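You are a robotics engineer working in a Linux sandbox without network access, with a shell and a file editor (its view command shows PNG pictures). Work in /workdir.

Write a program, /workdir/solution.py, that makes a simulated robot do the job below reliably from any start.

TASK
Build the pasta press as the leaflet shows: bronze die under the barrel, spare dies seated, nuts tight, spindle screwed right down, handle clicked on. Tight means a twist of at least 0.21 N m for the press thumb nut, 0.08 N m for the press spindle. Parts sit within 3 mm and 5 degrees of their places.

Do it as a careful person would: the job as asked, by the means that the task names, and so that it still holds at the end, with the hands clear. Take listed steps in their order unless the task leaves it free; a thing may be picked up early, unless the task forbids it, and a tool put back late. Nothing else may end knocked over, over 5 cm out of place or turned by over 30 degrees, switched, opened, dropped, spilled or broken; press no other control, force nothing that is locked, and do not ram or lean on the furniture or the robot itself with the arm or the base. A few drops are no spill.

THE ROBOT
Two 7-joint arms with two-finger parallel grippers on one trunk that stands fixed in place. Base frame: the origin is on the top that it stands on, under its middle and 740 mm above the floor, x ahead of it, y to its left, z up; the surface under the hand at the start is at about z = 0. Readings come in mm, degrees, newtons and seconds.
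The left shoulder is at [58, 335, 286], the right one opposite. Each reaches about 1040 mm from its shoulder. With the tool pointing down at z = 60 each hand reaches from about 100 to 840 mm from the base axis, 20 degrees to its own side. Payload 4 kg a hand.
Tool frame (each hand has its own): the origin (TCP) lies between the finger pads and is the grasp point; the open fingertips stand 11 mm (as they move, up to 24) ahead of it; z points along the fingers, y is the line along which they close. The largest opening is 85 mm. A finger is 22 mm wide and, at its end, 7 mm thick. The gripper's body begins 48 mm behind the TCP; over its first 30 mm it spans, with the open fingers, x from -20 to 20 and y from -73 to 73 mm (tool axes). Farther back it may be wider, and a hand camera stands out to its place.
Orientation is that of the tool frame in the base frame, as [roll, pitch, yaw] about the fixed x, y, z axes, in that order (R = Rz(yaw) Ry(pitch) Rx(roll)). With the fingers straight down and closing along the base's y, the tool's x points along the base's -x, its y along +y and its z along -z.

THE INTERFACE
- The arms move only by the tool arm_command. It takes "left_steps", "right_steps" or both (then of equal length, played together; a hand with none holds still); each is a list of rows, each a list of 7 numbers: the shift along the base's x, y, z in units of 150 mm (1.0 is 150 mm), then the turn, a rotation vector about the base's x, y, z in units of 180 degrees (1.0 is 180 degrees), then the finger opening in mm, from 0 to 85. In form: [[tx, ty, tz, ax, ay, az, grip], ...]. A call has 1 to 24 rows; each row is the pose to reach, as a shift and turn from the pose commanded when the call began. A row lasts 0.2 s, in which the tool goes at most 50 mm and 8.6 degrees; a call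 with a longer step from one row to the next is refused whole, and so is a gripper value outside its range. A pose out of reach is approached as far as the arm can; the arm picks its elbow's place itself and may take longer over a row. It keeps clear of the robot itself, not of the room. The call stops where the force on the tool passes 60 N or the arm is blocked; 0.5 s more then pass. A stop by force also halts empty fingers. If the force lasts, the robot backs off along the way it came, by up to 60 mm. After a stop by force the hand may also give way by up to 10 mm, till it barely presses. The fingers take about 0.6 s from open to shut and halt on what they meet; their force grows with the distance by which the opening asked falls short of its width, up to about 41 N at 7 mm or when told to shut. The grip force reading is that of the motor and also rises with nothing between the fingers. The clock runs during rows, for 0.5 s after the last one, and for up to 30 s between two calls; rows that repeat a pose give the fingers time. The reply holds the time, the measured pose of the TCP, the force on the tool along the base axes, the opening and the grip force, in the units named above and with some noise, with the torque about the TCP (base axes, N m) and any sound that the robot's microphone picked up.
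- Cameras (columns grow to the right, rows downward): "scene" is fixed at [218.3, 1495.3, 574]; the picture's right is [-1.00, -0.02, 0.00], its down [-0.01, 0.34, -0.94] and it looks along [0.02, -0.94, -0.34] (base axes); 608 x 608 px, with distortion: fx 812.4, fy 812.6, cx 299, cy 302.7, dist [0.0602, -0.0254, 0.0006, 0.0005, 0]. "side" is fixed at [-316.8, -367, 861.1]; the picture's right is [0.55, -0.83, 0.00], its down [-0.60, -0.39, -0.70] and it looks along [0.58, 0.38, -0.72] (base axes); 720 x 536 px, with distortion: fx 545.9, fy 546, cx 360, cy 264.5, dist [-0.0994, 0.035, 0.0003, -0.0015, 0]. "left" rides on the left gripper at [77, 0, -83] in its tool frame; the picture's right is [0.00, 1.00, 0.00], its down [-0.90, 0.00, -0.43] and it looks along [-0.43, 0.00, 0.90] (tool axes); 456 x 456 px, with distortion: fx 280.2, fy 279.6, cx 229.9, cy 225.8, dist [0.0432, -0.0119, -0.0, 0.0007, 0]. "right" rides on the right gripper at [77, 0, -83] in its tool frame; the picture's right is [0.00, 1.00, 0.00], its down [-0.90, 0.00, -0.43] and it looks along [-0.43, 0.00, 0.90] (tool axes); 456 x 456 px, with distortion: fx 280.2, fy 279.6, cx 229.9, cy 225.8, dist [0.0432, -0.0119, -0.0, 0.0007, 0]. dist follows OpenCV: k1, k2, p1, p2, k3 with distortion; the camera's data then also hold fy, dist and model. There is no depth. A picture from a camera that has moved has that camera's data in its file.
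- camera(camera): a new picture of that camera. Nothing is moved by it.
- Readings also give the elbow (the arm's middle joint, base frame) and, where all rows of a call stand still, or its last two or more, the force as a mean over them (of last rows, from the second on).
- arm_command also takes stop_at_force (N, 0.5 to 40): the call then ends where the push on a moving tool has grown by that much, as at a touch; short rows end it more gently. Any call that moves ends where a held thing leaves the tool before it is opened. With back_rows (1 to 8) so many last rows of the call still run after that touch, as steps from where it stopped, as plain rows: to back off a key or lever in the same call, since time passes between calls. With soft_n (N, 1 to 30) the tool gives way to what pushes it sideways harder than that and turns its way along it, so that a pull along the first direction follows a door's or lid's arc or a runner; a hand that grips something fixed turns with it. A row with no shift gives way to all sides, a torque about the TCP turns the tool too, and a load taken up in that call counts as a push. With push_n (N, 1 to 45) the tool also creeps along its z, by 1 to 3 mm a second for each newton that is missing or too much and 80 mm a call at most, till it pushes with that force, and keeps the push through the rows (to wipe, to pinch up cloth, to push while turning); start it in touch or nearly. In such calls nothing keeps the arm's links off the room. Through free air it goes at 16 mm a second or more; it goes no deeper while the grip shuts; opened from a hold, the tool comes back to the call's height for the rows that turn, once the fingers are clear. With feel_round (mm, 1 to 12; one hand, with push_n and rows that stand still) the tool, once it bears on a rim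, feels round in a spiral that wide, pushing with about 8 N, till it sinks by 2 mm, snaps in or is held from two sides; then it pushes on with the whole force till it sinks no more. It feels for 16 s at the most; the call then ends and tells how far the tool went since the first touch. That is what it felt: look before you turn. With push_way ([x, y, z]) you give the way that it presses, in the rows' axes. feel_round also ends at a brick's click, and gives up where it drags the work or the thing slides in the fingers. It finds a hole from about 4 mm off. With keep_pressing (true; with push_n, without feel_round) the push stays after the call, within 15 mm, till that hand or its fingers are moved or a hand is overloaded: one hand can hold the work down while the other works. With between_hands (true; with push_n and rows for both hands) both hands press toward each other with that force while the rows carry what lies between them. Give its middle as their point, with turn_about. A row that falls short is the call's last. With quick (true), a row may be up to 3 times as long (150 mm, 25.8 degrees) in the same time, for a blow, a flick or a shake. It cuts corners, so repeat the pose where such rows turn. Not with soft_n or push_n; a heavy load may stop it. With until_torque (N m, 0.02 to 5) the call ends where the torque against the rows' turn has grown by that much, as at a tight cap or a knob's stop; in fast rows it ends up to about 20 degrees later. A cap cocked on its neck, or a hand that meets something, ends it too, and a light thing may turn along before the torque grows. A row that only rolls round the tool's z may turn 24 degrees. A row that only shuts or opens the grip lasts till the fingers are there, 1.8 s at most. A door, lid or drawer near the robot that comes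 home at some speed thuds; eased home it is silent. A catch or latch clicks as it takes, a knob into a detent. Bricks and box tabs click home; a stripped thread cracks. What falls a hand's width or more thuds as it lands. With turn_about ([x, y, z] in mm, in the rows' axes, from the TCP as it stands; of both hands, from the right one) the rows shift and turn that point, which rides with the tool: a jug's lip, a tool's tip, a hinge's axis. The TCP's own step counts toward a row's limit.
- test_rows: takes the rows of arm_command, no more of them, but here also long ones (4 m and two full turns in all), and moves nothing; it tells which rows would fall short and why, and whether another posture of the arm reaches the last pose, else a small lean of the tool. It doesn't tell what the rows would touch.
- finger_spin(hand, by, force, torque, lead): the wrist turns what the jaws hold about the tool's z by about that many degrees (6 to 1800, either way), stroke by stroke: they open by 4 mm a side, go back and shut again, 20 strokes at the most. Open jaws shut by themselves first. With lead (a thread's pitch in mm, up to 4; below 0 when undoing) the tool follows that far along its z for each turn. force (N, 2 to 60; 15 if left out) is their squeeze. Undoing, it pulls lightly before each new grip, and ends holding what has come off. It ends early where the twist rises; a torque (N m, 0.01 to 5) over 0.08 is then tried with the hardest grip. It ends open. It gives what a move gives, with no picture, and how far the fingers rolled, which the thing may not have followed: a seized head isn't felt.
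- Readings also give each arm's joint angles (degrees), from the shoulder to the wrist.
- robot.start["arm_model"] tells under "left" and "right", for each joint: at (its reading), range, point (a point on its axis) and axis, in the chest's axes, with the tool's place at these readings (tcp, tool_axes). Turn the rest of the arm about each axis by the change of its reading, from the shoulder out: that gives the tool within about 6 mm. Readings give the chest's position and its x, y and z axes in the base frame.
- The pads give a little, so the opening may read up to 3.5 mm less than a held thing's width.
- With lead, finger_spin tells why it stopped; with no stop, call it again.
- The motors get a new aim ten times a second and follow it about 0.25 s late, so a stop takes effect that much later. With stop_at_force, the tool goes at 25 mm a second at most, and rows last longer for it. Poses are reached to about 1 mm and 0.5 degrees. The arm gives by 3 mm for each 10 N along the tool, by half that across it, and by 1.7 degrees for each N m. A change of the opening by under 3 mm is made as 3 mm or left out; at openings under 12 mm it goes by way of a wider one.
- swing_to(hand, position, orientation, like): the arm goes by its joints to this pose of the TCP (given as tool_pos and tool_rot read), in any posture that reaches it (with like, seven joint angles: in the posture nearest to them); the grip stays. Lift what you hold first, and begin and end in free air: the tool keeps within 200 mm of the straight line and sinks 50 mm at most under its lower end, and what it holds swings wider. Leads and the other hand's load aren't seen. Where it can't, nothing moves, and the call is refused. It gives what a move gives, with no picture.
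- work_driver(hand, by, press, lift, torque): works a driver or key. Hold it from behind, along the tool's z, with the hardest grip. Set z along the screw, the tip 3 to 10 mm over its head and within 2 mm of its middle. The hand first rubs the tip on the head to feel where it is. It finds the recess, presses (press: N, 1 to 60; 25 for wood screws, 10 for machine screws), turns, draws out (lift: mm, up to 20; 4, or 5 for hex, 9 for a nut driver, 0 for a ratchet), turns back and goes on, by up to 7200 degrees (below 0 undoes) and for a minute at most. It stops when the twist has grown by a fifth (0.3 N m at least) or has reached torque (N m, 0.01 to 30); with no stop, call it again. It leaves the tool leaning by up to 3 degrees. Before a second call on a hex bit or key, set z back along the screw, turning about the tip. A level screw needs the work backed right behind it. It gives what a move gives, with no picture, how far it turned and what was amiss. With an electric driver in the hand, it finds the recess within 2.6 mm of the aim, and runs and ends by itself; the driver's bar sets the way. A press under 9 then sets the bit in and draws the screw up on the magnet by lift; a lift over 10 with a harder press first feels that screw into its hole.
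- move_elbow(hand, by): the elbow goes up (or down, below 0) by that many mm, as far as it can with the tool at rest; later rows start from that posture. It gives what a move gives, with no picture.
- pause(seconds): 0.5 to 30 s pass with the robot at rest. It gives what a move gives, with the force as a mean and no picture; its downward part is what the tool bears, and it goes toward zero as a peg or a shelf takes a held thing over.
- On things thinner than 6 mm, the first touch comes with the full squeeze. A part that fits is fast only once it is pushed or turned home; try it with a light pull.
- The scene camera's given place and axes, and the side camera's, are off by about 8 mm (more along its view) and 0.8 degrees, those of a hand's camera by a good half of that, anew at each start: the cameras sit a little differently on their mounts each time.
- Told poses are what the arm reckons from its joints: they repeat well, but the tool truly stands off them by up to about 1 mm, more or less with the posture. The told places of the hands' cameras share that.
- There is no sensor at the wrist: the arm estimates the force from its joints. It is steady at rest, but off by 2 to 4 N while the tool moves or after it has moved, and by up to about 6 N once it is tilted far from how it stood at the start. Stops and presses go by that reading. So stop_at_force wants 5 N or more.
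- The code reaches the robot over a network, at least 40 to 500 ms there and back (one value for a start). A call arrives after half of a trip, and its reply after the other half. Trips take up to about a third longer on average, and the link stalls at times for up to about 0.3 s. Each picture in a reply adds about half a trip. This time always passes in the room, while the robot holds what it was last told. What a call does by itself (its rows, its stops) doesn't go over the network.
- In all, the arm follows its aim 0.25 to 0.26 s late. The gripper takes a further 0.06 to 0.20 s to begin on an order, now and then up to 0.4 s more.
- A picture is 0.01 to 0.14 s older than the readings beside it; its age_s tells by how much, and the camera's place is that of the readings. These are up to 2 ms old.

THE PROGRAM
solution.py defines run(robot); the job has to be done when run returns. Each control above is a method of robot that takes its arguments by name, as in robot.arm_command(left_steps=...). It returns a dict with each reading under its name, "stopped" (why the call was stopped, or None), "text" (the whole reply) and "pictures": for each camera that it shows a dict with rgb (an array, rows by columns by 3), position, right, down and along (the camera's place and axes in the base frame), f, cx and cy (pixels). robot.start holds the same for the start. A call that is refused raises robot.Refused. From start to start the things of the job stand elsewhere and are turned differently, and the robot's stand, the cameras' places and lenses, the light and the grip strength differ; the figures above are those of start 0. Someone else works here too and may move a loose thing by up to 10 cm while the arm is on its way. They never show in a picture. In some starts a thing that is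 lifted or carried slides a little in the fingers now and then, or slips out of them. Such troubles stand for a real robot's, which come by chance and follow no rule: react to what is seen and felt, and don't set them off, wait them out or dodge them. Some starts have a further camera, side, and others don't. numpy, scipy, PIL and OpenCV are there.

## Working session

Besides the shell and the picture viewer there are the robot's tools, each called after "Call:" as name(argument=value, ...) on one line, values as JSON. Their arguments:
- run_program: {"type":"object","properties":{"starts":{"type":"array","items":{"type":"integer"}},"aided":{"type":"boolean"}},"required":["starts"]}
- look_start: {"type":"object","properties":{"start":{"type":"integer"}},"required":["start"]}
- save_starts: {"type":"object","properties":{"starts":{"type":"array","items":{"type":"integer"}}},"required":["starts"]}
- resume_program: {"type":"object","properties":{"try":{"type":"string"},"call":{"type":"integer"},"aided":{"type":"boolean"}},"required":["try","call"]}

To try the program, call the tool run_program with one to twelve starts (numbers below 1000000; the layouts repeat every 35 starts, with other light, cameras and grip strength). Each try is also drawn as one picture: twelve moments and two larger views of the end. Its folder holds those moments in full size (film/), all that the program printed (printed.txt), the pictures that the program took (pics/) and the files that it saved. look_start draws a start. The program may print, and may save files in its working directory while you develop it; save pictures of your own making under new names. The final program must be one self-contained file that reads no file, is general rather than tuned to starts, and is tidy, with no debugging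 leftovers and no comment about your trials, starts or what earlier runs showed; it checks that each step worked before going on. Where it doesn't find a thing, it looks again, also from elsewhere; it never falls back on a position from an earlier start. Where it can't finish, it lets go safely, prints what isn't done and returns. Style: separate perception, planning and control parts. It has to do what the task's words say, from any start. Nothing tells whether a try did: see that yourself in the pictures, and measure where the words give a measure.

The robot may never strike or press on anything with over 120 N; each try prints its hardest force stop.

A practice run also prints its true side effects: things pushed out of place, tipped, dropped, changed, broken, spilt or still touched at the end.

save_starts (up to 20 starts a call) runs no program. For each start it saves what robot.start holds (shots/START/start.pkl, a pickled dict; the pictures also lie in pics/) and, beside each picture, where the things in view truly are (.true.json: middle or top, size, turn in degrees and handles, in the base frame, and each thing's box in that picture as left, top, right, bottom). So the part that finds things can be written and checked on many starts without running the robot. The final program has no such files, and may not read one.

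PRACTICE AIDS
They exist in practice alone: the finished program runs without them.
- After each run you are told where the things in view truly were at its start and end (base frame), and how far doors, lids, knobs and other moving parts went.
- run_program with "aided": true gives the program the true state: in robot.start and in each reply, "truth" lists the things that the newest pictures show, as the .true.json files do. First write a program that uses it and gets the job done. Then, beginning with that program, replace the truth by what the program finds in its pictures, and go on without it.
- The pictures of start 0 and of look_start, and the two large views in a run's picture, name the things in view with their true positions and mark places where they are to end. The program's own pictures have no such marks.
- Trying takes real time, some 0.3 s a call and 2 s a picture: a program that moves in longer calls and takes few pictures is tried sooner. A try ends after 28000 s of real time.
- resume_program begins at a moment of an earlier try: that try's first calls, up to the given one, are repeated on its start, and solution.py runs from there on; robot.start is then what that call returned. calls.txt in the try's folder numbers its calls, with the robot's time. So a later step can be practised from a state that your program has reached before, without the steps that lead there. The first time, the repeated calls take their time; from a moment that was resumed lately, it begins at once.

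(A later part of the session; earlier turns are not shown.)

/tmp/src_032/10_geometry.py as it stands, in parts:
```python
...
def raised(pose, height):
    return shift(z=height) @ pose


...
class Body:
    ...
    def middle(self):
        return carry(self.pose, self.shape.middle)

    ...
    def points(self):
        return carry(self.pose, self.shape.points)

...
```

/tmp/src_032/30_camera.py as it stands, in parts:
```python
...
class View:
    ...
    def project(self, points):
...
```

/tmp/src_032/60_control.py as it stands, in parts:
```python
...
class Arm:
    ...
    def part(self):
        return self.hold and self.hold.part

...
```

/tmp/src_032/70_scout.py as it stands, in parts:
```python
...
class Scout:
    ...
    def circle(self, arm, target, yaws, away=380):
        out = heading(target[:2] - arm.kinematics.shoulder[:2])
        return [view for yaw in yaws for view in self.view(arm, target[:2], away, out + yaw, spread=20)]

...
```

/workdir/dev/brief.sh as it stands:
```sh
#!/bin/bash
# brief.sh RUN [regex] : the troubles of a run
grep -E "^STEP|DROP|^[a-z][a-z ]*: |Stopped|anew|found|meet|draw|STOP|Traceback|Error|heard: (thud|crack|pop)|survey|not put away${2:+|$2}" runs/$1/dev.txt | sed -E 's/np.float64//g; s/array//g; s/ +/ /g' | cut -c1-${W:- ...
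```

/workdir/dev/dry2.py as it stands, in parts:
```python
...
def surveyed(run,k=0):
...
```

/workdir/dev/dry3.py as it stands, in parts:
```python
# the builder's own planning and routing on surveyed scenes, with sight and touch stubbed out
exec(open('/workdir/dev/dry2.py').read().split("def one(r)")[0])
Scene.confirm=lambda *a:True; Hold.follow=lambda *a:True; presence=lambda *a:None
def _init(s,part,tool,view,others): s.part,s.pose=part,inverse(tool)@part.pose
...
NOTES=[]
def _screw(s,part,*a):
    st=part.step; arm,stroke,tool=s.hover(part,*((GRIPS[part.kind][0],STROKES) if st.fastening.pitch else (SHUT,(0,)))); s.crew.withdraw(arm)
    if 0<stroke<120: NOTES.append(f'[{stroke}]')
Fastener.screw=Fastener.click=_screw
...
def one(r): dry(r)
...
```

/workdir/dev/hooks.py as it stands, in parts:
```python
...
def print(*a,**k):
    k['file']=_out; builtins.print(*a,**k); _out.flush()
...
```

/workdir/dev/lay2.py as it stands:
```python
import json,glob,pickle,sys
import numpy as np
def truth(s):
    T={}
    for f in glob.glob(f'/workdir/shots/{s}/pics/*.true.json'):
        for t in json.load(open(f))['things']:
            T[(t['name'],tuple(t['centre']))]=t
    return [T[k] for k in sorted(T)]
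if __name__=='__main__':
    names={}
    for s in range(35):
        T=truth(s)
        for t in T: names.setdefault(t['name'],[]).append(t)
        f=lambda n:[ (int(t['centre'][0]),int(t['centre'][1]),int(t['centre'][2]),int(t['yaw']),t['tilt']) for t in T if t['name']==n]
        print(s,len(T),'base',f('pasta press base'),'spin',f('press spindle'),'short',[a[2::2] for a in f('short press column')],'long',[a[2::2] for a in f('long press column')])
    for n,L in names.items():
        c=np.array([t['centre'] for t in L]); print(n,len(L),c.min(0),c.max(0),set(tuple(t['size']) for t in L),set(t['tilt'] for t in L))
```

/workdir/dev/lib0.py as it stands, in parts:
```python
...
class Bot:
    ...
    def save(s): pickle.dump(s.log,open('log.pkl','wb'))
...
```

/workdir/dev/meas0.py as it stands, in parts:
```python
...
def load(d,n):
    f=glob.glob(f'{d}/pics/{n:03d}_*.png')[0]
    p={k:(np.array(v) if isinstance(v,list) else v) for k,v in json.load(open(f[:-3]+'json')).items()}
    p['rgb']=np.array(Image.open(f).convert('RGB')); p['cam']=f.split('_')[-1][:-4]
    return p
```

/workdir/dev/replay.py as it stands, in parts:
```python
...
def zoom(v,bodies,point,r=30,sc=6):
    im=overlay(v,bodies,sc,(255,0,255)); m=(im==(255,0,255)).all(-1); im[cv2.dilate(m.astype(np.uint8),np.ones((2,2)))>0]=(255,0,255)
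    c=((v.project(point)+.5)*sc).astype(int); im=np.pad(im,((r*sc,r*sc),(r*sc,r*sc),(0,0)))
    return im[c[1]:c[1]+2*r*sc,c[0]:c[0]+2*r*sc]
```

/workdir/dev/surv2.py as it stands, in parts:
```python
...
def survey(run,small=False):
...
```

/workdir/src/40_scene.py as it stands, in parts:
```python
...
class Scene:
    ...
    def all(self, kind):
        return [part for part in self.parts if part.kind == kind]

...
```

```bash
cd /workdir && cat src/55_transfer.py src/70_scout.py dev/dry2.py
```

```text
# ======================================================================================
# Planning: the leaflet's steps, grips, and ways straight down to a part or its place
# ======================================================================================

class Fastening:
    """How a part that comes to rest `proud` of its place is brought home.

    It is screwed down to a torque or, with no pitch, pushed till it snaps; `top` is the level
    of the face on which the fingertips can feel and push it.
    """

    def __init__(self, proud, top, pitch=0.0, torque=0.0):
        self.proud, self.top, self.pitch, self.torque = proud, top, pitch, torque


class Step:
    """Where a part goes in the base's frame, and the part (`mate`) that guides it there.

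    It meets its mate `entry` above its place, and is let go `slide` above it.
    """

    def __init__(self, kind, at, mate, entry, slide=0.0, fastening=None):
        self.kind, self.place, self.mate, self.entry = kind, shift(*at), mate, entry
        self.slide, self.fastening = slide, fastening
        self.proud = fastening.proud if fastening else 0.0


def on_rods(kind, level, xs=(-ROD_X, ROD_X), **more):
    return [Step(kind, (x, ROD_Y, level), "base", ROD_TOP - level, **more) for x in xs]


PLATE_TOP = SLAB + 62 + 12
DIE_FLOOR = PLATE_TOP - 5
BRIDGE_TOP = PLATE_TOP + 100 + 12
PISTON_TOP = DIE_FLOOR + 15 + 75
STEPS = [
    Step("white die", (-SEAT_X, SEAT_Y, SLAB), "base", 4),
    Step("red die", (SEAT_X, SEAT_Y, SLAB), "base", 4),
    Step("dish", (0, ROD_Y, SLAB), "base", 4),
    *on_rods("short column", SLAB),
    *on_rods("die plate", SLAB + 62, [0], slide=16),
    Step("bronze die", (0, ROD_Y, DIE_FLOOR), "die plate", 5),
    Step("barrel", (0, ROD_Y, PLATE_TOP), "bronze die", 10),
    Step("piston", (0, ROD_Y, DIE_FLOOR + 15), "barrel", PLATE_TOP + 64 - DIE_FLOOR - 15),
    *on_rods("long column", PLATE_TOP),
    *on_rods("bridge", BRIDGE_TOP - 12, [0]),
    *on_rods("nut", BRIDGE_TOP, fastening=Fastening(7.5, 15, pitch=1.25, torque=0.35)),
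    Step("spindle", (0, ROD_Y, PISTON_TOP), "bridge", BRIDGE_TOP + 10 - PISTON_TOP,
         fastening=Fastening(20.4, 82, pitch=4.0, torque=0.16)),
    Step("handle", (0, ROD_Y, PISTON_TOP + 82), "spindle", 14, fastening=Fastening(2.0, 30)),
]


class Grip:
    """The tool's pose in a part's frame: `point` lies between the pads, `depth` behind the tips."""

    def __init__(self, width, point, depth=0.0, lean=0.0, yaw=0.0, play=14.0, cost=0.0):
        self.width, self.opening, self.cost = width, width + play, cost
        self.pose = tool_pose(point, yaw, lean) @ shift(z=depth - fingertip(width))

    def holding(self, pose):
        """This grip with the part at another pose in the tool's frame."""
        grip = copy.copy(self)
        grip.pose = inverse(pose)
        return grip


def leaning_grips(width, height, leans, depths):
    """Grips across a round part, either way round; the deeper and the less they lean, the better."""
    return [Grip(width, Z * height, depth, side * lean,
                 cost=lean / 15 + (side < 0) + (depths[0] - depth) / 2)
            for lean in leans for side in (1, -1) for depth in depths]


def bar_grips(width, leans):
    """Grips across the middle of a flat part, the fingertips' low corners just clear of the table."""
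    return [Grip(width, Z * (2.5 + 11 * np.sin(np.radians(lean))), 0, side * lean, cost=lean / 15)
            for lean in leans for side in (1, -1)]


SIDEWAYS = (40, 50, 65, 80, 90)
SLIGHTLY = (15, 28, 40)
GRIPS = {
    **dict.fromkeys(DIES, [Grip(40, Z * 6)]),
    "dish": [Grip(3, (-11, side * 26.5, 9), lean=-5, play=17) for side in (1, -1)],
    "short column": leaning_grips(20, 48, SIDEWAYS, (12, 6, 1)),
    "die plate": [Grip(56, (24, 0, 4.5), lean=-2)],
    "barrel": [Grip(46, Z * 38)],
    "piston": [Grip(18, Z * 58)],
    "long column": [Grip(16, Z * 78)],
    "bridge": [Grip(36, Z * 3)],
    "nut": [Grip(28, Z * 3)],
    "spindle": [Grip(28, Z * 66)] + leaning_grips(28, 75, SIDEWAYS, (10, 6, 3)),
    "handle": [Grip(28, Z * 8)],
}
# Further grips, which only serve to stand a part up or to put it where there is more room.
SHIFTING_GRIPS = {
    **dict.fromkeys(DIES, leaning_grips(40, 10, SLIGHTLY, (4, 1))),
    "dish": [Grip(56, Z * 12, 3, lean, cost=abs(lean) / 15) for lean in (0, 20, -20, 35, -35)],
    "short column": [Grip(20, Z * 40)] + leaning_grips(20, 48, SLIGHTLY[:2], (10,)),
    "die plate": bar_grips(56, (5, 20, 35, 48)),
    "barrel": leaning_grips(46, 46, SLIGHTLY + SIDEWAYS[1:], (12, 6)),
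    "piston": leaning_grips(18, 48, SLIGHTLY + SIDEWAYS[1:], (10, 5, 0)),
    "long column": leaning_grips(16, 80, SLIGHTLY + SIDEWAYS[1:], (6, 0, -2)),
    "bridge": bar_grips(36, (20, 35, 48)),
    "nut": leaning_grips(28, 10, SLIGHTLY, (4, 1)),
    "spindle": [],
    "handle": leaning_grips(28, 18, SLIGHTLY, (8,)),
}


def end_grips(lies, width, out, *heights):
    """Grips on a part that lies in a pose, so far out from its middle and at heights over the table."""
    grips = [Grip(width, (side * out, 0, height + rise), 0, way * lean, 90 - 90 * side, cost=lean / 15)
             for height in heights for lean, rise in ((0, 0), (18, 0), (35, 4.5))
             for way in ((1, -1) if lean else (1,)) for side in (1, -1)]
    return [grip.holding(inverse(grip.pose) @ lies) for grip in grips]


# Grips on an overturned part that leave room for the other hand to take it the right way up.
TURNING_GRIPS = {
    **dict.fromkeys(DIES, end_grips(lying("red die", 20, 20), 40, 0, 13)),
    "dish": end_grips(upended("dish"), 56, 33, 12) + end_grips(on_edge("dish", 12), 24, 33, 34),
    "short column": end_grips(lying("short column", 10, 10), 20, 16, 4),
    "die plate": end_grips(upended("die plate"), 56, 35, 5) + end_grips(on_edge("die plate", 6), 12, 35, 34),
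    "barrel": end_grips(upended("barrel"), 54, 0, 52) + end_grips(lying("barrel", 27.5, 23), 46, 10, 18),
    "piston": end_grips(lying("piston", 19.9, 8.9), 18, 8, 8),
    "long column": end_grips(lying("long column", 8, 8), 16, 10, 2.5),
    "bridge": end_grips(upended("bridge"), 36, 42, 8) + end_grips(on_edge("bridge", 6), 12, 45, 14),
    "nut": end_grips(upended("nut"), 28, 0, 2, 5) + end_grips(lying("nut", 14, 14), 28, 2, 8),
    "spindle": end_grips(lying("spindle", 7, 17), 14, 10, 4),
    "handle": end_grips(upended("handle"), 16, 42, 2, 5) + end_grips(on_edge("handle", 21.5), 16, 45, 6, 9),
}
BARS = ("dish", "die plate", "bridge", "handle")


def twins(kind):
    """The poses that leave a part looking the same."""
    turns = [turn(Z * yaw) for yaw in range(0, 360, 180 if kind in BARS else 15)]
    return turns + [upended(kind) @ pose for pose in turns if "column" in kind or kind in DIES]


PICK_RISE = 70.0    # of the hover above a part
PLACE_RISE = 45.0   # of the hover above the entry of a place
SLIDE = 30.0        # how far a part may slide down between the fingers
DRAW = 45.0         # how far a part is drawn out of a tight spot
SHUT = Grip(0, Z * 30, play=0)


class Reach:
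    """A straight way to a tool pose: from `top`, taken in `posture`, by way of a hover."""

    def __init__(self, tool, hover, posture, merit=0.0):
        self.tool, self.posture, self.merit = tool, posture, merit
        self.top = self.hover = hover
        self.back = unit(hover[:3, 3] - tool[:3, 3])


class Reacher:
    """Finds the ways straight down on which one arm takes or leaves a part."""

    def __init__(self, kinematics, obstacles, kind):
        self.kinematics, self.obstacles, self.kind = kinematics, obstacles, kind

    def room(self, grip, tool, heights):
        """How good the room round the hand is at heights above a pose; None if it is too little."""
        opened, tips, upper = hand(grip.opening), 6.0, 12.0
        for height in heights:
            tips = self.obstacles.clearance(opened.tips, raised(tool, height), tips)
            upper = self.obstacles.clearance(opened.upper, raised(tool, height), upper)
            if tips < 1.0 or upper < 3.0:
                return None
        return tips + upper

    def postures(self, start, poses):
        path = self.kinematics.follow(start, poses)
        if path is not None and self.obstacles.limb_clearance(self.kinematics.limbs(path)[1]) > LIMB_ROOM:
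            return path
        return None

    def heighten(self, reach, grip):
        """Begin a reach where the hand and the part are well clear of everything."""
        load = SHAPES[self.kind], inverse(grip.pose)
        router = Router(self.kinematics, self.obstacles, grip.opening, load)
        for height in range(0, 240, 20):
            top = raised(reach.hover, height)
            if not self.room(grip, top, [0]):
                return
            if router.clearance(top, MARGIN) >= MARGIN:
                path = self.postures(reach.posture, straight(reach.hover, top, 30))
                if path is not None:
                    reach.top, reach.posture = top, path[-1]
                return

    def rolls(self, grip, tool, stroke):
        """The poses of a roll by a stroke; None if the hand lacks the room for it."""
        poses = [tool @ turn(Z * angle) for angle in np.linspace(0, stroke, stroke // 10 + 1)[1:]]
        roomy = all(self.obstacles.clearance(hand(grip.opening).upper, pose, 16) >= 16 for pose in poses)
        return poses if roomy else None

    def best(self, grip, tools, rise, stroke=0):
        """The reach to one of the tool poses with the most room and the least strain, or None."""
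        tools = [tool for tool in tools if carry(tool, hand(grip.width).whole.hull)[:, 2].min() > 1.2]
        hovers, options = [raised(tool, rise) for tool in tools], []
        for twist in TWISTS if tools else ():
            low, high = np.split(self.kinematics.postures(tools + hovers, twist), 2)
            strain = self.kinematics.strain(low) + self.kinematics.strain(high) + abs(twist) / 12
            options += [(strain[i], i, high[i]) for i in np.nonzero(np.abs(low - high).max(axis=1) < 70)[0]]
        best, rooms = None, {}
        for strain, i, posture in sorted(options, key=lambda option: option[0]):
            if best and best.merit > 17 - strain:
                break
            if i not in rooms:
                rooms[i] = self.room(grip, tools[i], np.linspace(0, rise, 2 + int(rise / 18)))
            if not rooms[i] or (best and rooms[i] - strain <= best.merit):
                continue
            down, roll = [hovers[i]] + straight(hovers[i], tools[i], 30), self.rolls(grip, tools[i], stroke)
            if roll is not None and self.postures(posture, down + roll) is not None:
                best = Reach(tools[i], hovers[i], posture, rooms[i] - strain)
        if best:
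            self.heighten(best, grip)
        return best

    def to_part(self, grip, pose):
        """The reach to the part as it lies, or is to lie, on the table."""
        tools = [pose @ twin @ grip.pose for twin in twins(self.kind)]
        tools = [tool for tool in tools if abs(tool[2, 1]) < 0.3 and tool[2, 2] < -0.4]
        most_level = min((abs(tool[2, 1]) for tool in tools), default=0)
        return self.best(grip, [tool for tool in tools if abs(tool[2, 1]) < most_level + 0.1], PICK_RISE)

    def to_place(self, grip, step, base, stroke=0):
        place = raised(base.pose @ step.place, step.slide)
        tools = [place @ twin @ grip.pose for twin in twins(self.kind) if twin[2, 2] > 0]
        return self.best(grip, tools, step.entry - step.slide + PLACE_RISE, stroke)

    def along_tool(self, tool):
        """The reach to a tool pose in free air, along the tool's own z."""
        hover = tool @ shift(z=-PICK_RISE)
        for twist in TWISTS:
            (posture,) = self.kinematics.postures([hover], twist)
            if not np.isnan(posture[0]) and self.postures(posture, straight(hover, tool, 30)) is not None:
                return Reach(tool, hover, posture)
        return None

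    def to_top(self, part):
        """The reach that sets the shut fingertips on the top of a part, near its middle."""
        points = part.points
        points = points[points[:, 2] > points[:, 2].max() - 2]
        top = points[np.linalg.norm(points - part.middle, axis=1).argmin()]
        tools = [Grip(0, top, lean=lean, yaw=yaw).pose for lean in (0, 25) for yaw in range(0, 360, 30)]
        return self.best(SHUT, tools, PICK_RISE)

    def way_out(self, part, reach, goal):
        """The shift by which the fingertips can draw a part farthest into the open, or None."""
        def room(offset):
            return self.obstacles.clearance(part.shape, moved(part.pose, offset), 30)

        options = []
        for angle in range(0, 360, 20):
            offset = carry(turn(Z * angle), DRAW * X)
            tools = straight(reach.tool, moved(reach.tool, offset))
            if min(room(offset * share) for share in (0.25, 0.5, 1)) > min(room(0 * offset) - 1, 3) and \
                    all(self.room(SHUT, tool, [0, 35, 70]) for tool in tools) and \
                    self.postures(reach.posture, straight(reach.top, reach.tool, 30) + tools) is not None:
                options.append((room(offset) - np.linalg.norm(part.middle + offset - goal) / 4, offset))
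        return max(options, key=lambda option: option[0])[1] if options else None


def laid_rest(kind):
    """The way in which a part is put down."""
    return RESTS[kind][0]


def free_spots(scene, part, shoulder):
    """Other poses on the open table at which an arm may leave a part, roomy and near ones first."""
    grid = level_grid(np.arange(200, 600, 20), np.arange(scene.right_wall + 150, 500, 20), 0).reshape(-1, 3)
    from_feet = np.hypot(grid[:, 0] - shoulder[0], np.abs(grid[:, 1]) - abs(shoulder[1]))
    from_arm, away = (np.linalg.norm(grid[:, :2] - point[:2], axis=1) for point in (shoulder, part.middle))
    fair = (from_feet > 310) & (from_arm < 700) & (away > 50)
    grid, away, rest = grid[fair], away[fair], laid_rest(part.kind)
    others = spatial.cKDTree(np.vstack([body.points[:, :2] for body in scene.bodies if body is not part]))
    poses = [turn(Z * yaw) @ rest.pose for yaw in range(0, rest.turns, 60)]
    outlines = [np.unique(carry(pose, part.shape.points)[:, :2].round(-1), axis=0) for pose in poses]
    rooms = np.array([others.query(grid[:, None, :2] + outline, distance_upper_bound=80)[0].min(axis=1)
                      for outline in outlines]).clip(0, 80)
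    chosen = []
    for index in np.argsort(away / 15 - rooms.max(axis=0)):
        if len(chosen) < 6 and all(np.linalg.norm(grid[index] - grid[other]) > 80 for other in chosen):
            chosen.append(index)
    return [moved(poses[i], grid[index]) for index in chosen
            for i in np.argsort(-rooms[:, index]) if rooms[i, index] > 15]


def counter_grips(kind, pose, width):
    """How a second hand can take a part from the first: grips, and its tool in the first's frame."""
    first, options = hand(width).whole, []
    for grip, twin in itertools.product(GRIPS[kind][:2], twins(kind)):
        tool = pose @ twin @ grip.pose
        if tool[2, 2] < 0.4:
            way = [(grip.width, 0)] + [(grip.opening, back) for back in (0, 20, 45)]
            gap = min(first.distance(carry(tool @ shift(z=-back), hand(opening).whole.points)).min()
                      for opening, back in way)
            options.append((gap, grip, tool))
    return [option[1:] for option in sorted(options, key=lambda option: -option[0])[:4] if option[0] > 2]


def meeting_poses(giver, taker, counters):
    """Level tool poses for one arm at which the other can meet it, the easiest first.

    The arms are given by their routers, the other's tool by its poses in the first one's frame.
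    """
    across = unit(taker.kinematics.shoulder - giver.kinematics.shoulder)
    spots = itertools.product((300, 380, 460), (-130, 0, 130), (250, 340, 430, 500), (-25, 0, 25))
    tools = [planar(*spot) @ turn(swing_between(Z, across)) @ turn(Z * roll)
             for spot in spots for roll in range(0, 360, 45)]
    cost = giver.kinematics.strain(giver.kinematics.postures(tools)) + [tool[2, 3] / 50 for tool in tools]
    options = []
    for counter in counters:
        postures = taker.kinematics.postures([tool @ counter @ shift(z=-PICK_RISE / 2) for tool in tools])
        options += [option for option in zip(cost + taker.kinematics.strain(postures), tools, postures)
                    if np.isfinite(option[0])]
    options.sort(key=lambda option: option[0])
    roomy = (tool for _, tool, posture in options if taker.roomy(posture) and giver.clearance(tool, 30) >= 30)
    return list(itertools.islice(roomy, 12))


# ======================================================================================
# Control: looking round
# ======================================================================================

CEILING = Body(Shape([box((120, 760), (-800, 800), (234, 235))], spacing=25), np.eye(4))


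class Scout:
    """Takes the hand cameras where they are needed to keep the scene up to date."""

    def __init__(self, crew):
        self.crew, self.scene = crew, crew.scene

    def view(self, arm, target, away, yaw, spread=90):
        """A view of a point on the table from so far away, turned about that way, if one can be had."""
        options = sorted(itertools.product(np.linspace(-spread, spread, 7), (0, 12, -12, 24, -24, 36)),
                         key=lambda option: abs(option[0]) + 2 * abs(option[1]))
        inward = unit(np.array([400, arm.kinematics.shoulder[1] / 2]) - target)
        self.crew.engage(arm)
        poses = [viewpoint(arm.camera, (*target + step * inward, 0), away + back, yaw + more, lean)
                 for step, back in ((0, 0), (0, 60), (90, 0), (0, 130)) for more, lean in options]
        return [self.crew.look(arm)] if self.crew.travel(arm, poses, room=20.0) else []

    def sweep(self, yaw=0):
        """Views that cover the whole table."""
        views = []
        for arm, lanes in ((self.crew.left, (1040, 770)), (self.crew.right, (500, 230))):
            for x, lane in ((490, 0), (190, 0), (190, 1), (490, 1)):
                views += self.view(arm, np.array([x, self.scene.right_wall + lanes[lane]]), 420, yaw)
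        return views

    def circle(self, arm, target, yaws, away=380):
        out = heading(target[:2] - arm.kinematics.shoulder[:2])
        return [view for yaw in yaws for view in self.view(arm, target[:2], away, out + yaw, spread=20)]

    def survey(self):
        """Find the walls and all parts, and calibrate the cameras on the way."""
        crew, scene = self.crew, self.scene
        views = [crew.view(arm, crew.link.robot.start["pictures"][arm.name]) for arm in crew.arms]
        scene.unknown = [CEILING]
        scene.find_walls(views)
        for yaw in (0, 90, -90):
            views += self.sweep(yaw)
            scene.find_walls(views)
            scene.find_large(views)
            if not scene.lacks(("leaflet", "base")):
                break
        if not scene.one("base"):
            raise Trouble("the base of the press is not to be seen")
        for arm in (crew.right, crew.left):
            views += self.circle(arm, scene.one("base").middle, (-135, -45, 45, 135))
        scene.calibrate(views)
        scene.find_small(scene.table(views))
        print("survey", scene.lacks(LOOSE_KINDS))  # dev
        if scene.lacks(LOOSE_KINDS):
            scene.find_small(scene.table(views + self.sweep(90)))
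            print("survey again", scene.lacks(LOOSE_KINDS))  # dev
        scene.unknown = []
        crew.rest(crew.left)

    def inspect(self, part):
        """Look at a part from close by and from several sides; False if it isn't there."""
        views = []
        for arm in sorted(self.crew.arms, key=lambda arm: arm not in self.crew.working):
            if len(views) < 3:
                views += self.circle(arm, part.middle, (-110, 0, 110, 180), away=230)
        return len(views) < 2 or self.scene.find_anew(part, views)

    def update(self, views, least, step):
        self.scene.forget_missing(views)
        for _ in range(3):
            if all([self.inspect(part) for part in self.scene.find_lacking(views, least, step)]):
                break

    def look_again(self, arm, spot, step):
        """Look round a spot where something has changed, and over the whole table if need be."""
        self.scene.unknown = []
        views = self.circle(arm, spot, (-70, 0, 70))
        self.update(views, 2 * LIKELY, step)
        for yaw in (0, 90):
            if self.scene.lacks([step.kind]):
                views += self.sweep(yaw)
                self.update(views, LIKELY, step)
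# planning only, on the surveyed scenes of runs: can every step be planned and routed?
exec(open('/workdir/dev/replay.py').read())
import io,contextlib
DEV.snap=DEV.draw=staticmethod(lambda *a:None); DEV.error=staticmethod(lambda p:'')
def surveyed(run,k=0):
    S=pickle.load(open(f'/workdir/runs/{run}/state{k:02d}.pkl','rb')); st=S['start']
    for p in st['pictures'].values(): p['rgb']=np.full((456,456,3),100,np.uint8)
    f=Fake.__new__(Fake); f.start=dict(st); f.r={**st,'text':'','stopped':None}; f.k={h:kin_of(st,h) for h in('left','right')}; f.log=[]
    b=Builder(f); sc=b.scene; sc.right_wall,sc.far_wall=S['walls']; DEV.crew=b.crew
    for kind,pose,fitted,rest in S['parts']:
        p=Part(kind,pose); p.step=None if fitted is None else STEPS[fitted]; p.rest=None if rest is None else rests(kind)[rest]; sc.parts.append(p)
    for a in b.crew.arms:
        a.camera=S[a.name][3]; f.set(a.name,S[a.name][2]); a.home=S[a.name][2]
    b.crew.link.readings.update(f.r); b.crew.working=set()
    for a in b.crew.arms: a.aim=a.pose
    return b
def dry(run,upto=99):
    b=surveyed(run); c=b.carrier; sc=b.scene
    out=[];t=time.time();stage=''
    for st in STEPS[:upto]:
        try:
            tag=''
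            for rep in range(2):
                with contextlib.redirect_stdout(io.StringIO()):
                    plan=c.plan(st.kind,GRIPS[st.kind],c.to_place(st)); direct=bool(plan)
                    if not plan and not rep: plan=c.plan(st.kind,GRIPS[st.kind]+SHIFTING_GRIPS[st.kind],c.to_free_spot)
                if not plan: raise Trouble('no plan'+tag)
                arm,part,grip,reach=plan
                arm.grip(grip.opening); stage='pick'; b.crew.hover(arm,reach); arm.grip(grip.width); arm.move(reach.top)
                h=arm.hold=Hold.__new__(Hold); h.part,h.pose=part,inverse(grip.pose)
                r2=(c.to_place(st) if direct else c.to_free_spot)(b.crew.reacher(arm,part),grip,part)
                stage='place'; b.crew.hover(arm,r2); arm.grip(grip.opening); arm.move(r2.top); arm.hold=None
                tag+=f"{arm.name[0]}{reach.merit:.0f}/{r2.merit:.0f}"+(f"c{grip.cost:.0f}" if grip.cost else '')
                if direct: break
                tag+='>>'; part.pose=r2.tool@inverse(grip.pose)
            if '>>' in tag or min(reach.merit,r2.merit)<8: out.append(f"{st.kind}:{tag}")
        except Trouble as e:
            out.append(f"**{st.kind}: {e} {stage}**"); part=([p for p in sc.all(st.kind) if not p.fitted]+[Part(st.kind,np.eye(4))])[0]
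        part.pose=sc.one('base').pose@st.place; part.step=st
        for a in b.crew.arms: a.hold=None
        if st.fastening:
            try:
                with contextlib.redirect_stdout(io.StringIO()):
                    arm,stroke,tool=b.fastener.hover(part,*((GRIPS[part.kind][0],STROKES) if st.fastening.pitch else (Grip(0,Z*30,play=0),(0,))))
                b.crew.withdraw(arm)
                if 0<stroke<120: out.append(f"[{arm.name[0]}{stroke}]")
            except Trouble as e: out.append(f"**fasten {e}**")
    print(run,'%.0fs'%(time.time()-t),' '.join(out),flush=True)
    return b
Arm.check_hold=lambda s:None; Crew.look=lambda s,a:None; Scene.follow_press=Scene.follow_fitted=lambda *a:True
def one(r): dry(r)
if __name__=='__main__':
    from multiprocessing import Pool
    with Pool(2) as P: P.map(one,sys.argv[1:],1)
```

```bash
cd /workdir && python3 - <<'E'
s=open('dev/dry3.py').read()
s=s.replace("    if 0<stroke<120: NOTES.append(f'[{stroke}]')","    part.pose=raised(part.pose,-st.proud)\n    if 0<stroke<120: NOTES.append(f'[{stroke}]')")
open('dev/dry3.py','w').write(s)
E
cat dev/scenes.txt; cat dev/replay.py | head -30; time timeout 560 python3 dev/dry3.py 032_start118 032_start122 030_start102 032_start115
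```

```text
030_start105 030_start106 031_start107 031_start108 031_start109 031_start110 031_start111 031_start112 031_start113 032_start114 032_start115 032_start116 032_start117 032_start118 032_start119 032_start120 032_start121 032_start122 032_start123 026_start19 026_start20 026_start21 026_start22 031_start59 028_start61 028_start62 028_start63 028_start64 030_start100 030_start101 030_start102 030_start103 030_start104exec(open('/workdir/dev/logs.py').read()); exec(open('/workdir/dev/fake.py').read())
import warnings; warnings.simplefilter('ignore')
import os; _cwd=os.getcwd(); os.chdir('/tmp'); exec(open('/workdir/dev/hooks.py').read()); os.chdir(_cwd); del print
_L={}
def logof(run):
    if run not in _L: _L[run]=pickle.load(open(f'/workdir/runs/{run}/log.pkl','rb'))
    return _L[run]
def at(run,n):
    """builder (with a fake robot), arm and view at picture n of a run"""
    L=logof(run); e=[x for x in L['log'] if x['n']==n][0] if n>0 else L['log'][n]
    S=pickle.load(open(sorted(glob.glob(f'/workdir/runs/{run}/state*.pkl'))[0],'rb')) if glob.glob(f'/workdir/runs/{run}/state*.pkl') else None
    f=Fake.__new__(Fake); f.start=dict(L['start']); f.r={**f.start,**e['readings']}; f.k={h:kin_of(f.start,h) for h in('left','right')}; f.log=[]
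    b=Builder(f); b.crew.link.readings.update(e['readings']); DEV.crew=b.crew; DEV.truth=e['truth']
    for k,pose,fitted,rest in e['parts']:
        p=Part(k,pose); p.step=None if fitted is None or fitted is False else STEPS[fitted]; p.rest=None if rest is None else rests(k)[min(rest,len(rests(k))-1)]; b.scene.parts.append(p)
    if S: b.scene.right_wall,b.scene.far_wall=S['walls']
    for a in b.crew.arms:
        a.aim=a.pose; a.opening=a.gap
        if S: a.mount.correction,a.mount.wood,a.home,a.camera=S[a.name]
    arm=getattr(b.crew,e['hand']); arm.mount.correction,arm.mount.wood=e['mount']; b.crew.working={arm}
    if e['held'] is not None: 
        h=arm.hold=Hold.__new__(Hold); h.part=b.scene.parts[e['held']]
        h.pose,h.error,h.quality=e['hold'] if isinstance(e['hold'],tuple) else (e['hold'],np.eye(4),.65)
    return b,arm,b.crew.view(arm,e['picture'])
def zoom(v,bodies,point,r=30,sc=6):
    im=overlay(v,bodies,sc,(255,0,255)); m=(im==(255,0,255)).all(-1); im[cv2.dilate(m.astype(np.uint8),np.ones((2,2)))>0]=(255,0,255)
    c=((v.project(point)+.5)*sc).astype(int); im=np.pad(im,((r*sc,r*sc),(r*sc,r*sc),(0,0)))
    return im[c[1]:c[1]+2*r*sc,c[0]:c[0]+2*r*sc]
032_start118 34s ^ die_plate ^ []
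032_start122 35s ^ barrel DRAW handle ['handle: no hand could take the handle as it lay']
032_start115 24s ^ barrel []
030_start102 36s white_die ^ bronze_die DRAW DRAW ['spindle: no hand could take the spindle as it lay', 'spindle: no hand could take the spindle as it lay']
real	1m10.412s
user	2m4.437s
sys	0m3.156s
```

```bash
cd /workdir && time timeout 575 python3 dev/dry3.py $(cat dev/scenes.txt | tr ' ' '\n' | grep -v -e start118 -e start122 -e start102 -e start115)
```

```text
030_start105 22s ^ barrel []
030_start106 34s white_die ^ barrel []
031_start107 26s ^ red_die bronze_die []
031_start108 22s []
031_start109 36s red_die ^ bronze_die piston []
031_start110 33s ^ red_die []
031_start111 33s ^ die_plate []
031_start112 28s bronze_die []
032_start114 28s []
031_start113 30s ^ bronze_die []
032_start117 28s ^ white_die nut []
032_start116 33s ^ red_die []
032_start120 27s ^ red_die ^ die_plate []
032_start119 31s ^ die_plate []
032_start121 27s ^ bridge []
032_start123 32s ^ die_plate []
026_start19 27s ^ die_plate []
026_start20 35s ^ piston nut []
026_start21 29s ^ barrel ^ piston []
026_start22 27s bronze_die ^ barrel []
031_start59 29s ^ red_die []
028_start61 23s []
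028_start62 40s white_die ^ piston nut []
028_start63 35s ^ bronze_die barrel []
028_start64 32s ^ die_plate ^ []
030_start100 35s ^ red_die ^ die_plate []
030_start101 30s ^ ^ barrel []
030_start103 33s ^ die_plate ^ []
030_start104 34s ^ barrel []
real	7m34.825s
user	14m7.876s
sys	0m20.040s
```

```bash
cd /workdir && cat > dev/t42.py <<'E'
exec(open('/workdir/dev/dry3.py').read().split("def one(r)")[0].replace('.split("','.split("def one(r)")[0])\n#',1) if False else '')
E
cat > dev/t42.py <<'E'
src=open('/workdir/dev/dry3.py').read(); exec(src[:src.rindex("def one(r)")])
import matplotlib
E
python3 -c "import matplotlib" ; cat dev/laymap.py | head -40; W=150 dev/brief.sh 030_start102 | tail -30
```

```text
import sys; sys.path.insert(0,'dev')
from lay2 import truth
import numpy as np, cv2, pickle
col={'pasta press base':(0,120,0),'catch dish':(200,200,200),'white die':(255,255,255),'red die':(255,0,0),'bronze die':(200,140,0),'short press column':(130,130,255),'long press column':(255,255,0),'die plate':(0,200,0),'press barrel':(0,255,255),'press piston':(255,150,255),'press bridge':(100,255,100),'press thumb nut':(90,90,90),'press spindle':(255,120,0)}
def draw(ss,k=0.3):
    im=np.zeros((int(900*k),int(1500*k),3),np.uint8)+30
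    P=lambda x,y:(int((750-y)*k),int((760-x)*k))
    for s in ss:
        for t in truth(s):
            x,y,_=t['centre']; a,b,c=t['size']
            if t['tilt']>45: a,b=c,a
            if t['name'] in('pasta press base','catch dish','die plate','press bridge') or t['tilt']>45:
                u=np.array([np.cos(np.radians(t['yaw'])),np.sin(np.radians(t['yaw']))]); v=np.array([-u[1],u[0]])
                pts=np.array([P(*(np.array([x,y])+u*a/2*i+v*b/2*j)) for i,j in((1,1),(1,-1),(-1,-1),(-1,1))])
                cv2.polylines(im,[pts],True,col[t['name']],1)
                if t['name']=='pasta press base':
                    for i in(-1,1): cv2.circle(im,P(*(np.array([x,y])+u*72*i+v*25)),2,(255,255,255),-1)
            else: cv2.circle(im,P(x,y),int(a/2*k+.5),col[t['name']],-1)
    for y in(335,-335,0): cv2.circle(im,P(58 if y else 0,y),int(45*k),(90,90,160),1)
    cv2.putText(im,str(ss[0]),(5,20),0,0.6,(255,255,255),1)
    cv2.rectangle(im,(0,0),(im.shape[1]-1,im.shape[0]-1),(120,120,120))
    return im
ims=[draw([s],0.27) for s in range(35)]+[draw(list(range(35)),0.27)]
from PIL import Image
Image.fromarray(np.vstack([np.hstack(ims[i:i+4]) for i in range(0,20,4)])).save('view/a.png')
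Image.fromarray(np.vstack([np.hstack(ims[i:i+4]) for i in range(20,36,4)])).save('view/b.png')
for s in range(35):
    d=pickle.load(open(f'shots/{s}/start.pkl','rb'))
    print(s,d['chest position'],d['left_tool_pos'],d['right_tool_pos'],list(d['pictures']),d['pictures']['scene']['position'], np.round(d['arm_model']['left']['point'][0]))Traceback (most recent call last):
  File "<string>", line 1, in <module>
    import matplotlib
ModuleNotFoundError: No module named 'matplotlib'
grep: runs/030_start102/dev.txt: No such file or directory
```

```bash
cd /workdir && cat > dev/t42.py <<'E'
src=open('/workdir/dev/dry3.py').read(); exec(src[:src.rindex("def one(r)")])
from PIL import Image
ims=[]
for run in sys.argv[1:]:
    b=surveyed(run); k=.7
    im=np.zeros((int(800*k),int(1400*k),3),np.uint8)+30
    P=lambda x,y:(int((700-y)*k),int((760-x)*k))
    for body in b.scene.bodies:
        for p in body.points[np.argsort(body.points[:,2])]:
            c=int(min(255,80+p[2])); cv2.circle(im,P(*p[:2]),1,(c,c,120),-1)
        if hasattr(body,'kind'): cv2.putText(im,body.kind,P(*body.middle[:2]),0,.4,(255,120,120),1)
    for y in(335,-335,0): cv2.circle(im,P(58 if y else 0,y),int(45*k),(90,90,160),1)
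    ims.append(im); print(b.scene.right_wall,b.scene.far_wall,b.scene.one('spindle').middle)
Image.fromarray(np.vstack(ims)).save('view/a.png')
E
python3 dev/t42.py 030_start102 032_start122; ls runs/030_start102; cat runs/030_start102/printed.txt
```

```text
-692.0 765.0 [ 562.40311405 -166.36047695   15.75      ]
-592.0 775.0 [ 373.10805712 -205.25064283   12.        ]
calls.txt
film
film.png
pics
printed.txt
solution.py
state00.pkl
bronze die: the bronze die is not where it was
long column: the long column is not where it was
The pasta press is built.
```

View /workdir/view/a.png

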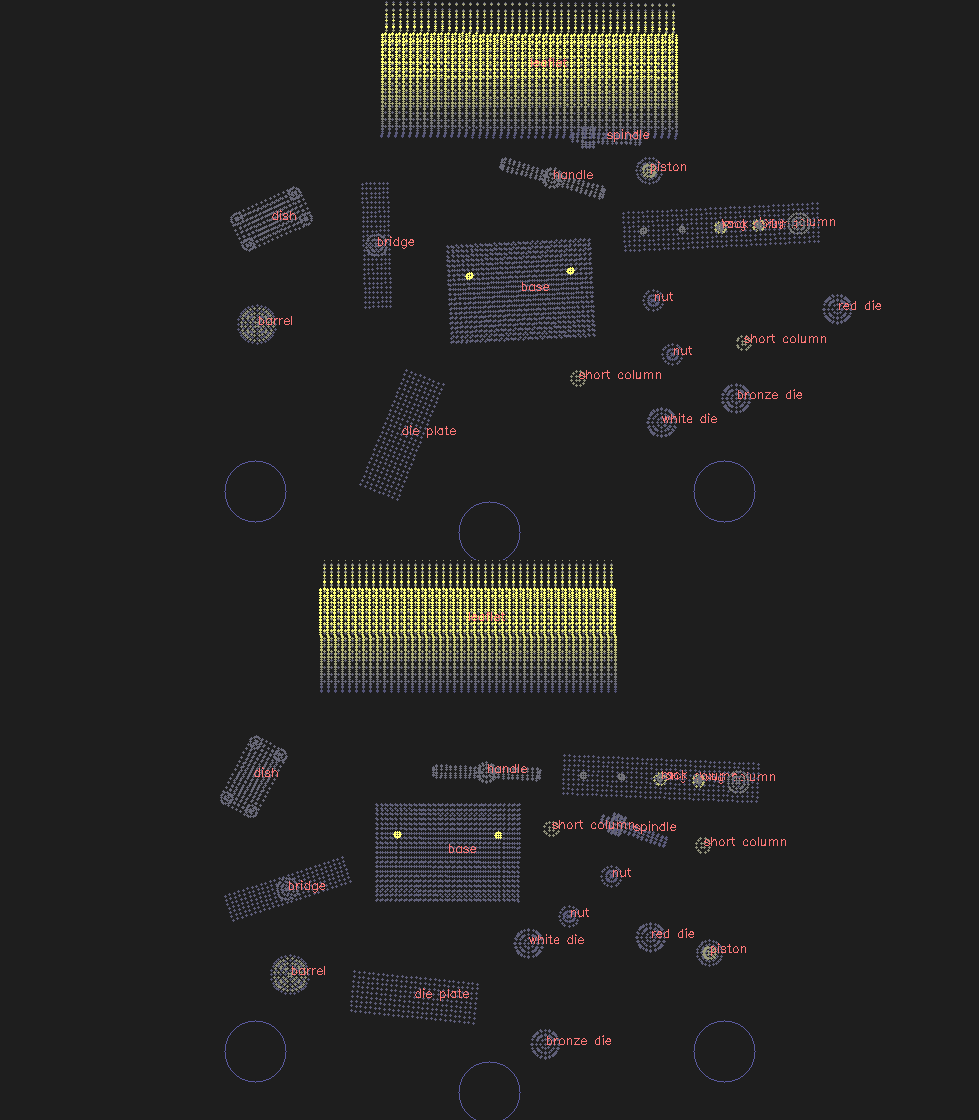

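```bash
cd /workdir && cat dev/mkscenes.py; cat dev/surv2.py; grep -n -i "leaflet" src/*.py; ls runs/030_start102/pics | head -20; python3 - <<'E'
import json,glob
for s in (32,):
    for f in glob.glob(f'shots/{s}/pics/*scene*.true.json'):
        for t in json.load(open(f)):
            if 'spindle' in str(t) or 'leaf' in str(t): print(t)
E
```

```text
exec(open('/workdir/dev/surv2.py').read().split("if __name__==")[0])
def f(run):
    with contextlib.redirect_stdout(io.StringIO()): b,views=survey(run,True)
    fk=b.crew.link.robot
    for a in b.crew.arms:
        side=1 if a.name=='left' else -1
        fk.set(a.name,a.kinematics.postures([shift(*a.kinematics.shoulder[:2])@planar(0,0,685,0)@shift(230)@tool_pose(-355*Z,0)])[0])
    b.crew.link.readings.update(fk.r)
    for a in b.crew.arms: a.aim=a.pose; b.crew.rest(a)
    os.chdir(f'/workdir/runs/{run}'); DEV.save(b,0)
    print(run,b.scene.lacks(LOOSE_KINDS),[(p.kind,round(float(p.score),2)) for p in b.scene.parts if p.kind in LOOSE_KINDS and p.score<.2],flush=True)
if __name__=='__main__':
    from multiprocessing import Pool
    with Pool(2,maxtasksperchild=1) as P: P.map(f,sys.argv[1:],1)
# replay of the survey from the pics/ of a final-build run (joints by inverse kinematics)
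exec(open('/workdir/dev/replay.py').read())
import json,io,contextlib
DEV.error=staticmethod(lambda p:''); DEV.snap=DEV.draw=staticmethod(lambda *a:None)
def pics_of(run):
    return sorted([f for f in glob.glob(f'/workdir/runs/{run}/pics/*.png') if '/000_' not in f],key=lambda f:int(f.split('/')[-1].split('_')[0]))
def view_of(b,f):
    arm=getattr(b.crew,f[:-4].split('_')[-1]); P=json.load(open(f[:-4]+'.json')); P['rgb']=np.array(Image.open(f).convert('RGB'))
    tool=View(P,arm.mount,[]).told@inverse(arm.camera); fk=b.crew.link.robot
    for tw in TWISTS:
        j=arm.kinematics.postures([tool],tw)[0]
        if not np.isnan(j[0]): fk.set(arm.name,j); break
    o=b.crew.other(arm); side=1 if o.name=='left' else -1
    fk.set(o.name,o.kinematics.postures([shift(*o.kinematics.shoulder[:2])@planar(0,0,685,side*60)@shift(230)@tool_pose(-355*Z,0)])[0])
    b.crew.link.readings.update(fk.r); v=b.crew.view(arm,P); v.tool=tool; v.file=f; return v
def survey(run,small=False):
    s=int(run.split('start')[1]); b=Builder(Fake(s)); crew,sc=b.crew,b.scene; DEV.crew=crew
    views=[crew.view(a,crew.link.robot.start['pictures'][a.name]) for a in crew.arms]+[view_of(b,f) for f in pics_of(run)[:16]]
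    sc.find_walls(views[:10]); sc.find_large(views[:10]); L=sc.one('leaflet'); p0=L and L.pose
    sc.calibrate(views)
    if small: sc.find_small(sc.table(views))
    q=L and agreement(fit({L:0*ON_LEVEL},views,sc.parts,(2,)))
    print(run,'walls',sc.right_wall,sc.far_wall,L and (p0[:2,3].round(),round(yaw_of(p0),1),'->',L.pose[:2,3].round(),round(yaw_of(L.pose),1),'score %.2f q %.2f'%(L.score,q)),flush=True)
    return b,views
if __name__=='__main__':
    from multiprocessing import Pool
    def f(r): survey(r)
    with Pool(2,maxtasksperchild=1) as P: P.map(f,sys.argv[1:],1)
src/10_geometry.py:1:"""Builds the pasta press with a two-armed robot, in the order of the leaflet.
src/20_models.py:56:def leaflet_shape():
src/20_models.py:82:    "leaflet": leaflet_shape(),
src/40_scene.py:118:    "leaflet": [Rest(shift(-5), Face("pale", 4, bar=(5, 210), backed=True))],
src/40_scene.py:274:def fit_leaflet(leaflet, views, others):
src/40_scene.py:275:    """Fit the leaflet from several poses along its front, as its printed lines may pass for its sides."""
src/40_scene.py:276:    start, poses = leaflet.pose, {}
src/40_scene.py:278:        leaflet.pose = start @ shift(y=aside)
src/40_scene.py:279:        quality = agreement(fit({leaflet: ON_LEVEL_TURNING}, views, others, (8, 5, 3, 2)))
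src/40_scene.py:280:        poses[quality] = leaflet.pose
src/40_scene.py:281:    leaflet.pose = poses[max(poses)]
src/40_scene.py:339:        """The leaflet and the green parts, which show even to cameras that are not calibrated."""
src/40_scene.py:341:        for kind in self.lacks(("leaflet",) + GREEN_KINDS):
src/40_scene.py:359:        for leaflet in self.all("leaflet"):
src/40_scene.py:360:            fit_leaflet(leaflet, views, self.parts)
src/55_transfer.py:4:# Planning: the leaflet's steps, grips, and ways straight down to a part or its place
src/70_scout.py:48:            if not scene.lacks(("leaflet", "base")):
src/80_builder.py:381:    """Works through the leaflet's steps, and sets things right where one goes wrong."""
000_left.json
000_left.png
000_right.json
000_right.png
000_scene.json
000_scene.png
000_side.json
000_side.png
008_left.json
008_left.png
012_left.json
012_left.png
016_left.json
016_left.png
019_left.json
019_left.png
025_right.json
025_right.png
028_right.json
028_right.png
```

```bash
cd /workdir && sed -n 50,70p src/20_models.py && cat > dev/t43.py <<'E'
exec(open('/workdir/dev/surv2.py').read().split("if __name__==")[0])
b,views=survey(sys.argv[1],True); sc=b.scene; sp=sc.one('spindle'); L=sc.one('leaflet')
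ims=[]
for v in views:
    u=v.project(sp.middle)
    if (u>30).all() and (u<420).all() and u[1]<300: ims.append(zoom(v,[sp,L],sp.middle,60,3))
print(len(ims)); ims=ims[:6]; ims+= [0*ims[0]]*(6-len(ims))
Image.fromarray(np.vstack([np.hstack(ims[:3]),np.hstack(ims[3:])])).save('/workdir/view/a.png')
E
python3 dev/t43.py 030_start102
```

```text
    """The wooden rack, from the middle between its two outer pegs toward the spindle's cup."""
    pegs = [cylinder(4, 10, 36, shift(x)) for x in (-137.5, -82.5, -27.5, 27.5)]
    return Shape([box((-165, 112), (-27, 27), (0, 10)), cylinder(15, 10, 40, shift(84.5))] + pegs,
                 [line((-160, y, 10), (107, y, 10)) for y in (-27, 27)])


def leaflet_shape():
    """The tent card, from the middle of its front edge; x points away from the robot."""
    slope = shift(z=4) @ turn(Y * -61)
    corners = carry(slope, [(0, -210, 0), (0, 210, 0), (297, 210, 0), (297, -210, 0)])
    face = Solid(False, (148.5, 210, 1), slope @ shift(148.5, 0, -1))
    under = [box((0.56 * z + 3, 205 - 0.2 * z), (-205, 205), (0, z)) for z in (20, 80, 150, 240)]
    return Shape([face] + under, [line(corners[i - 1], corners[i], 10) for i in range(4)], spacing=10)


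DIE = turned_part([(19, 0), (20, 1), (20, 14), (19, 15)])
SHAPES = {
    "base": base_shape(),
    "white die": DIE,
    "red die": DIE,
    "bronze die": DIE,
030_start102 walls -692.0 765.0 (array([561., -55.]), 0.0, '->', array([564., -56.]), -0.3, 'score 0.73 q 0.84')
6
```

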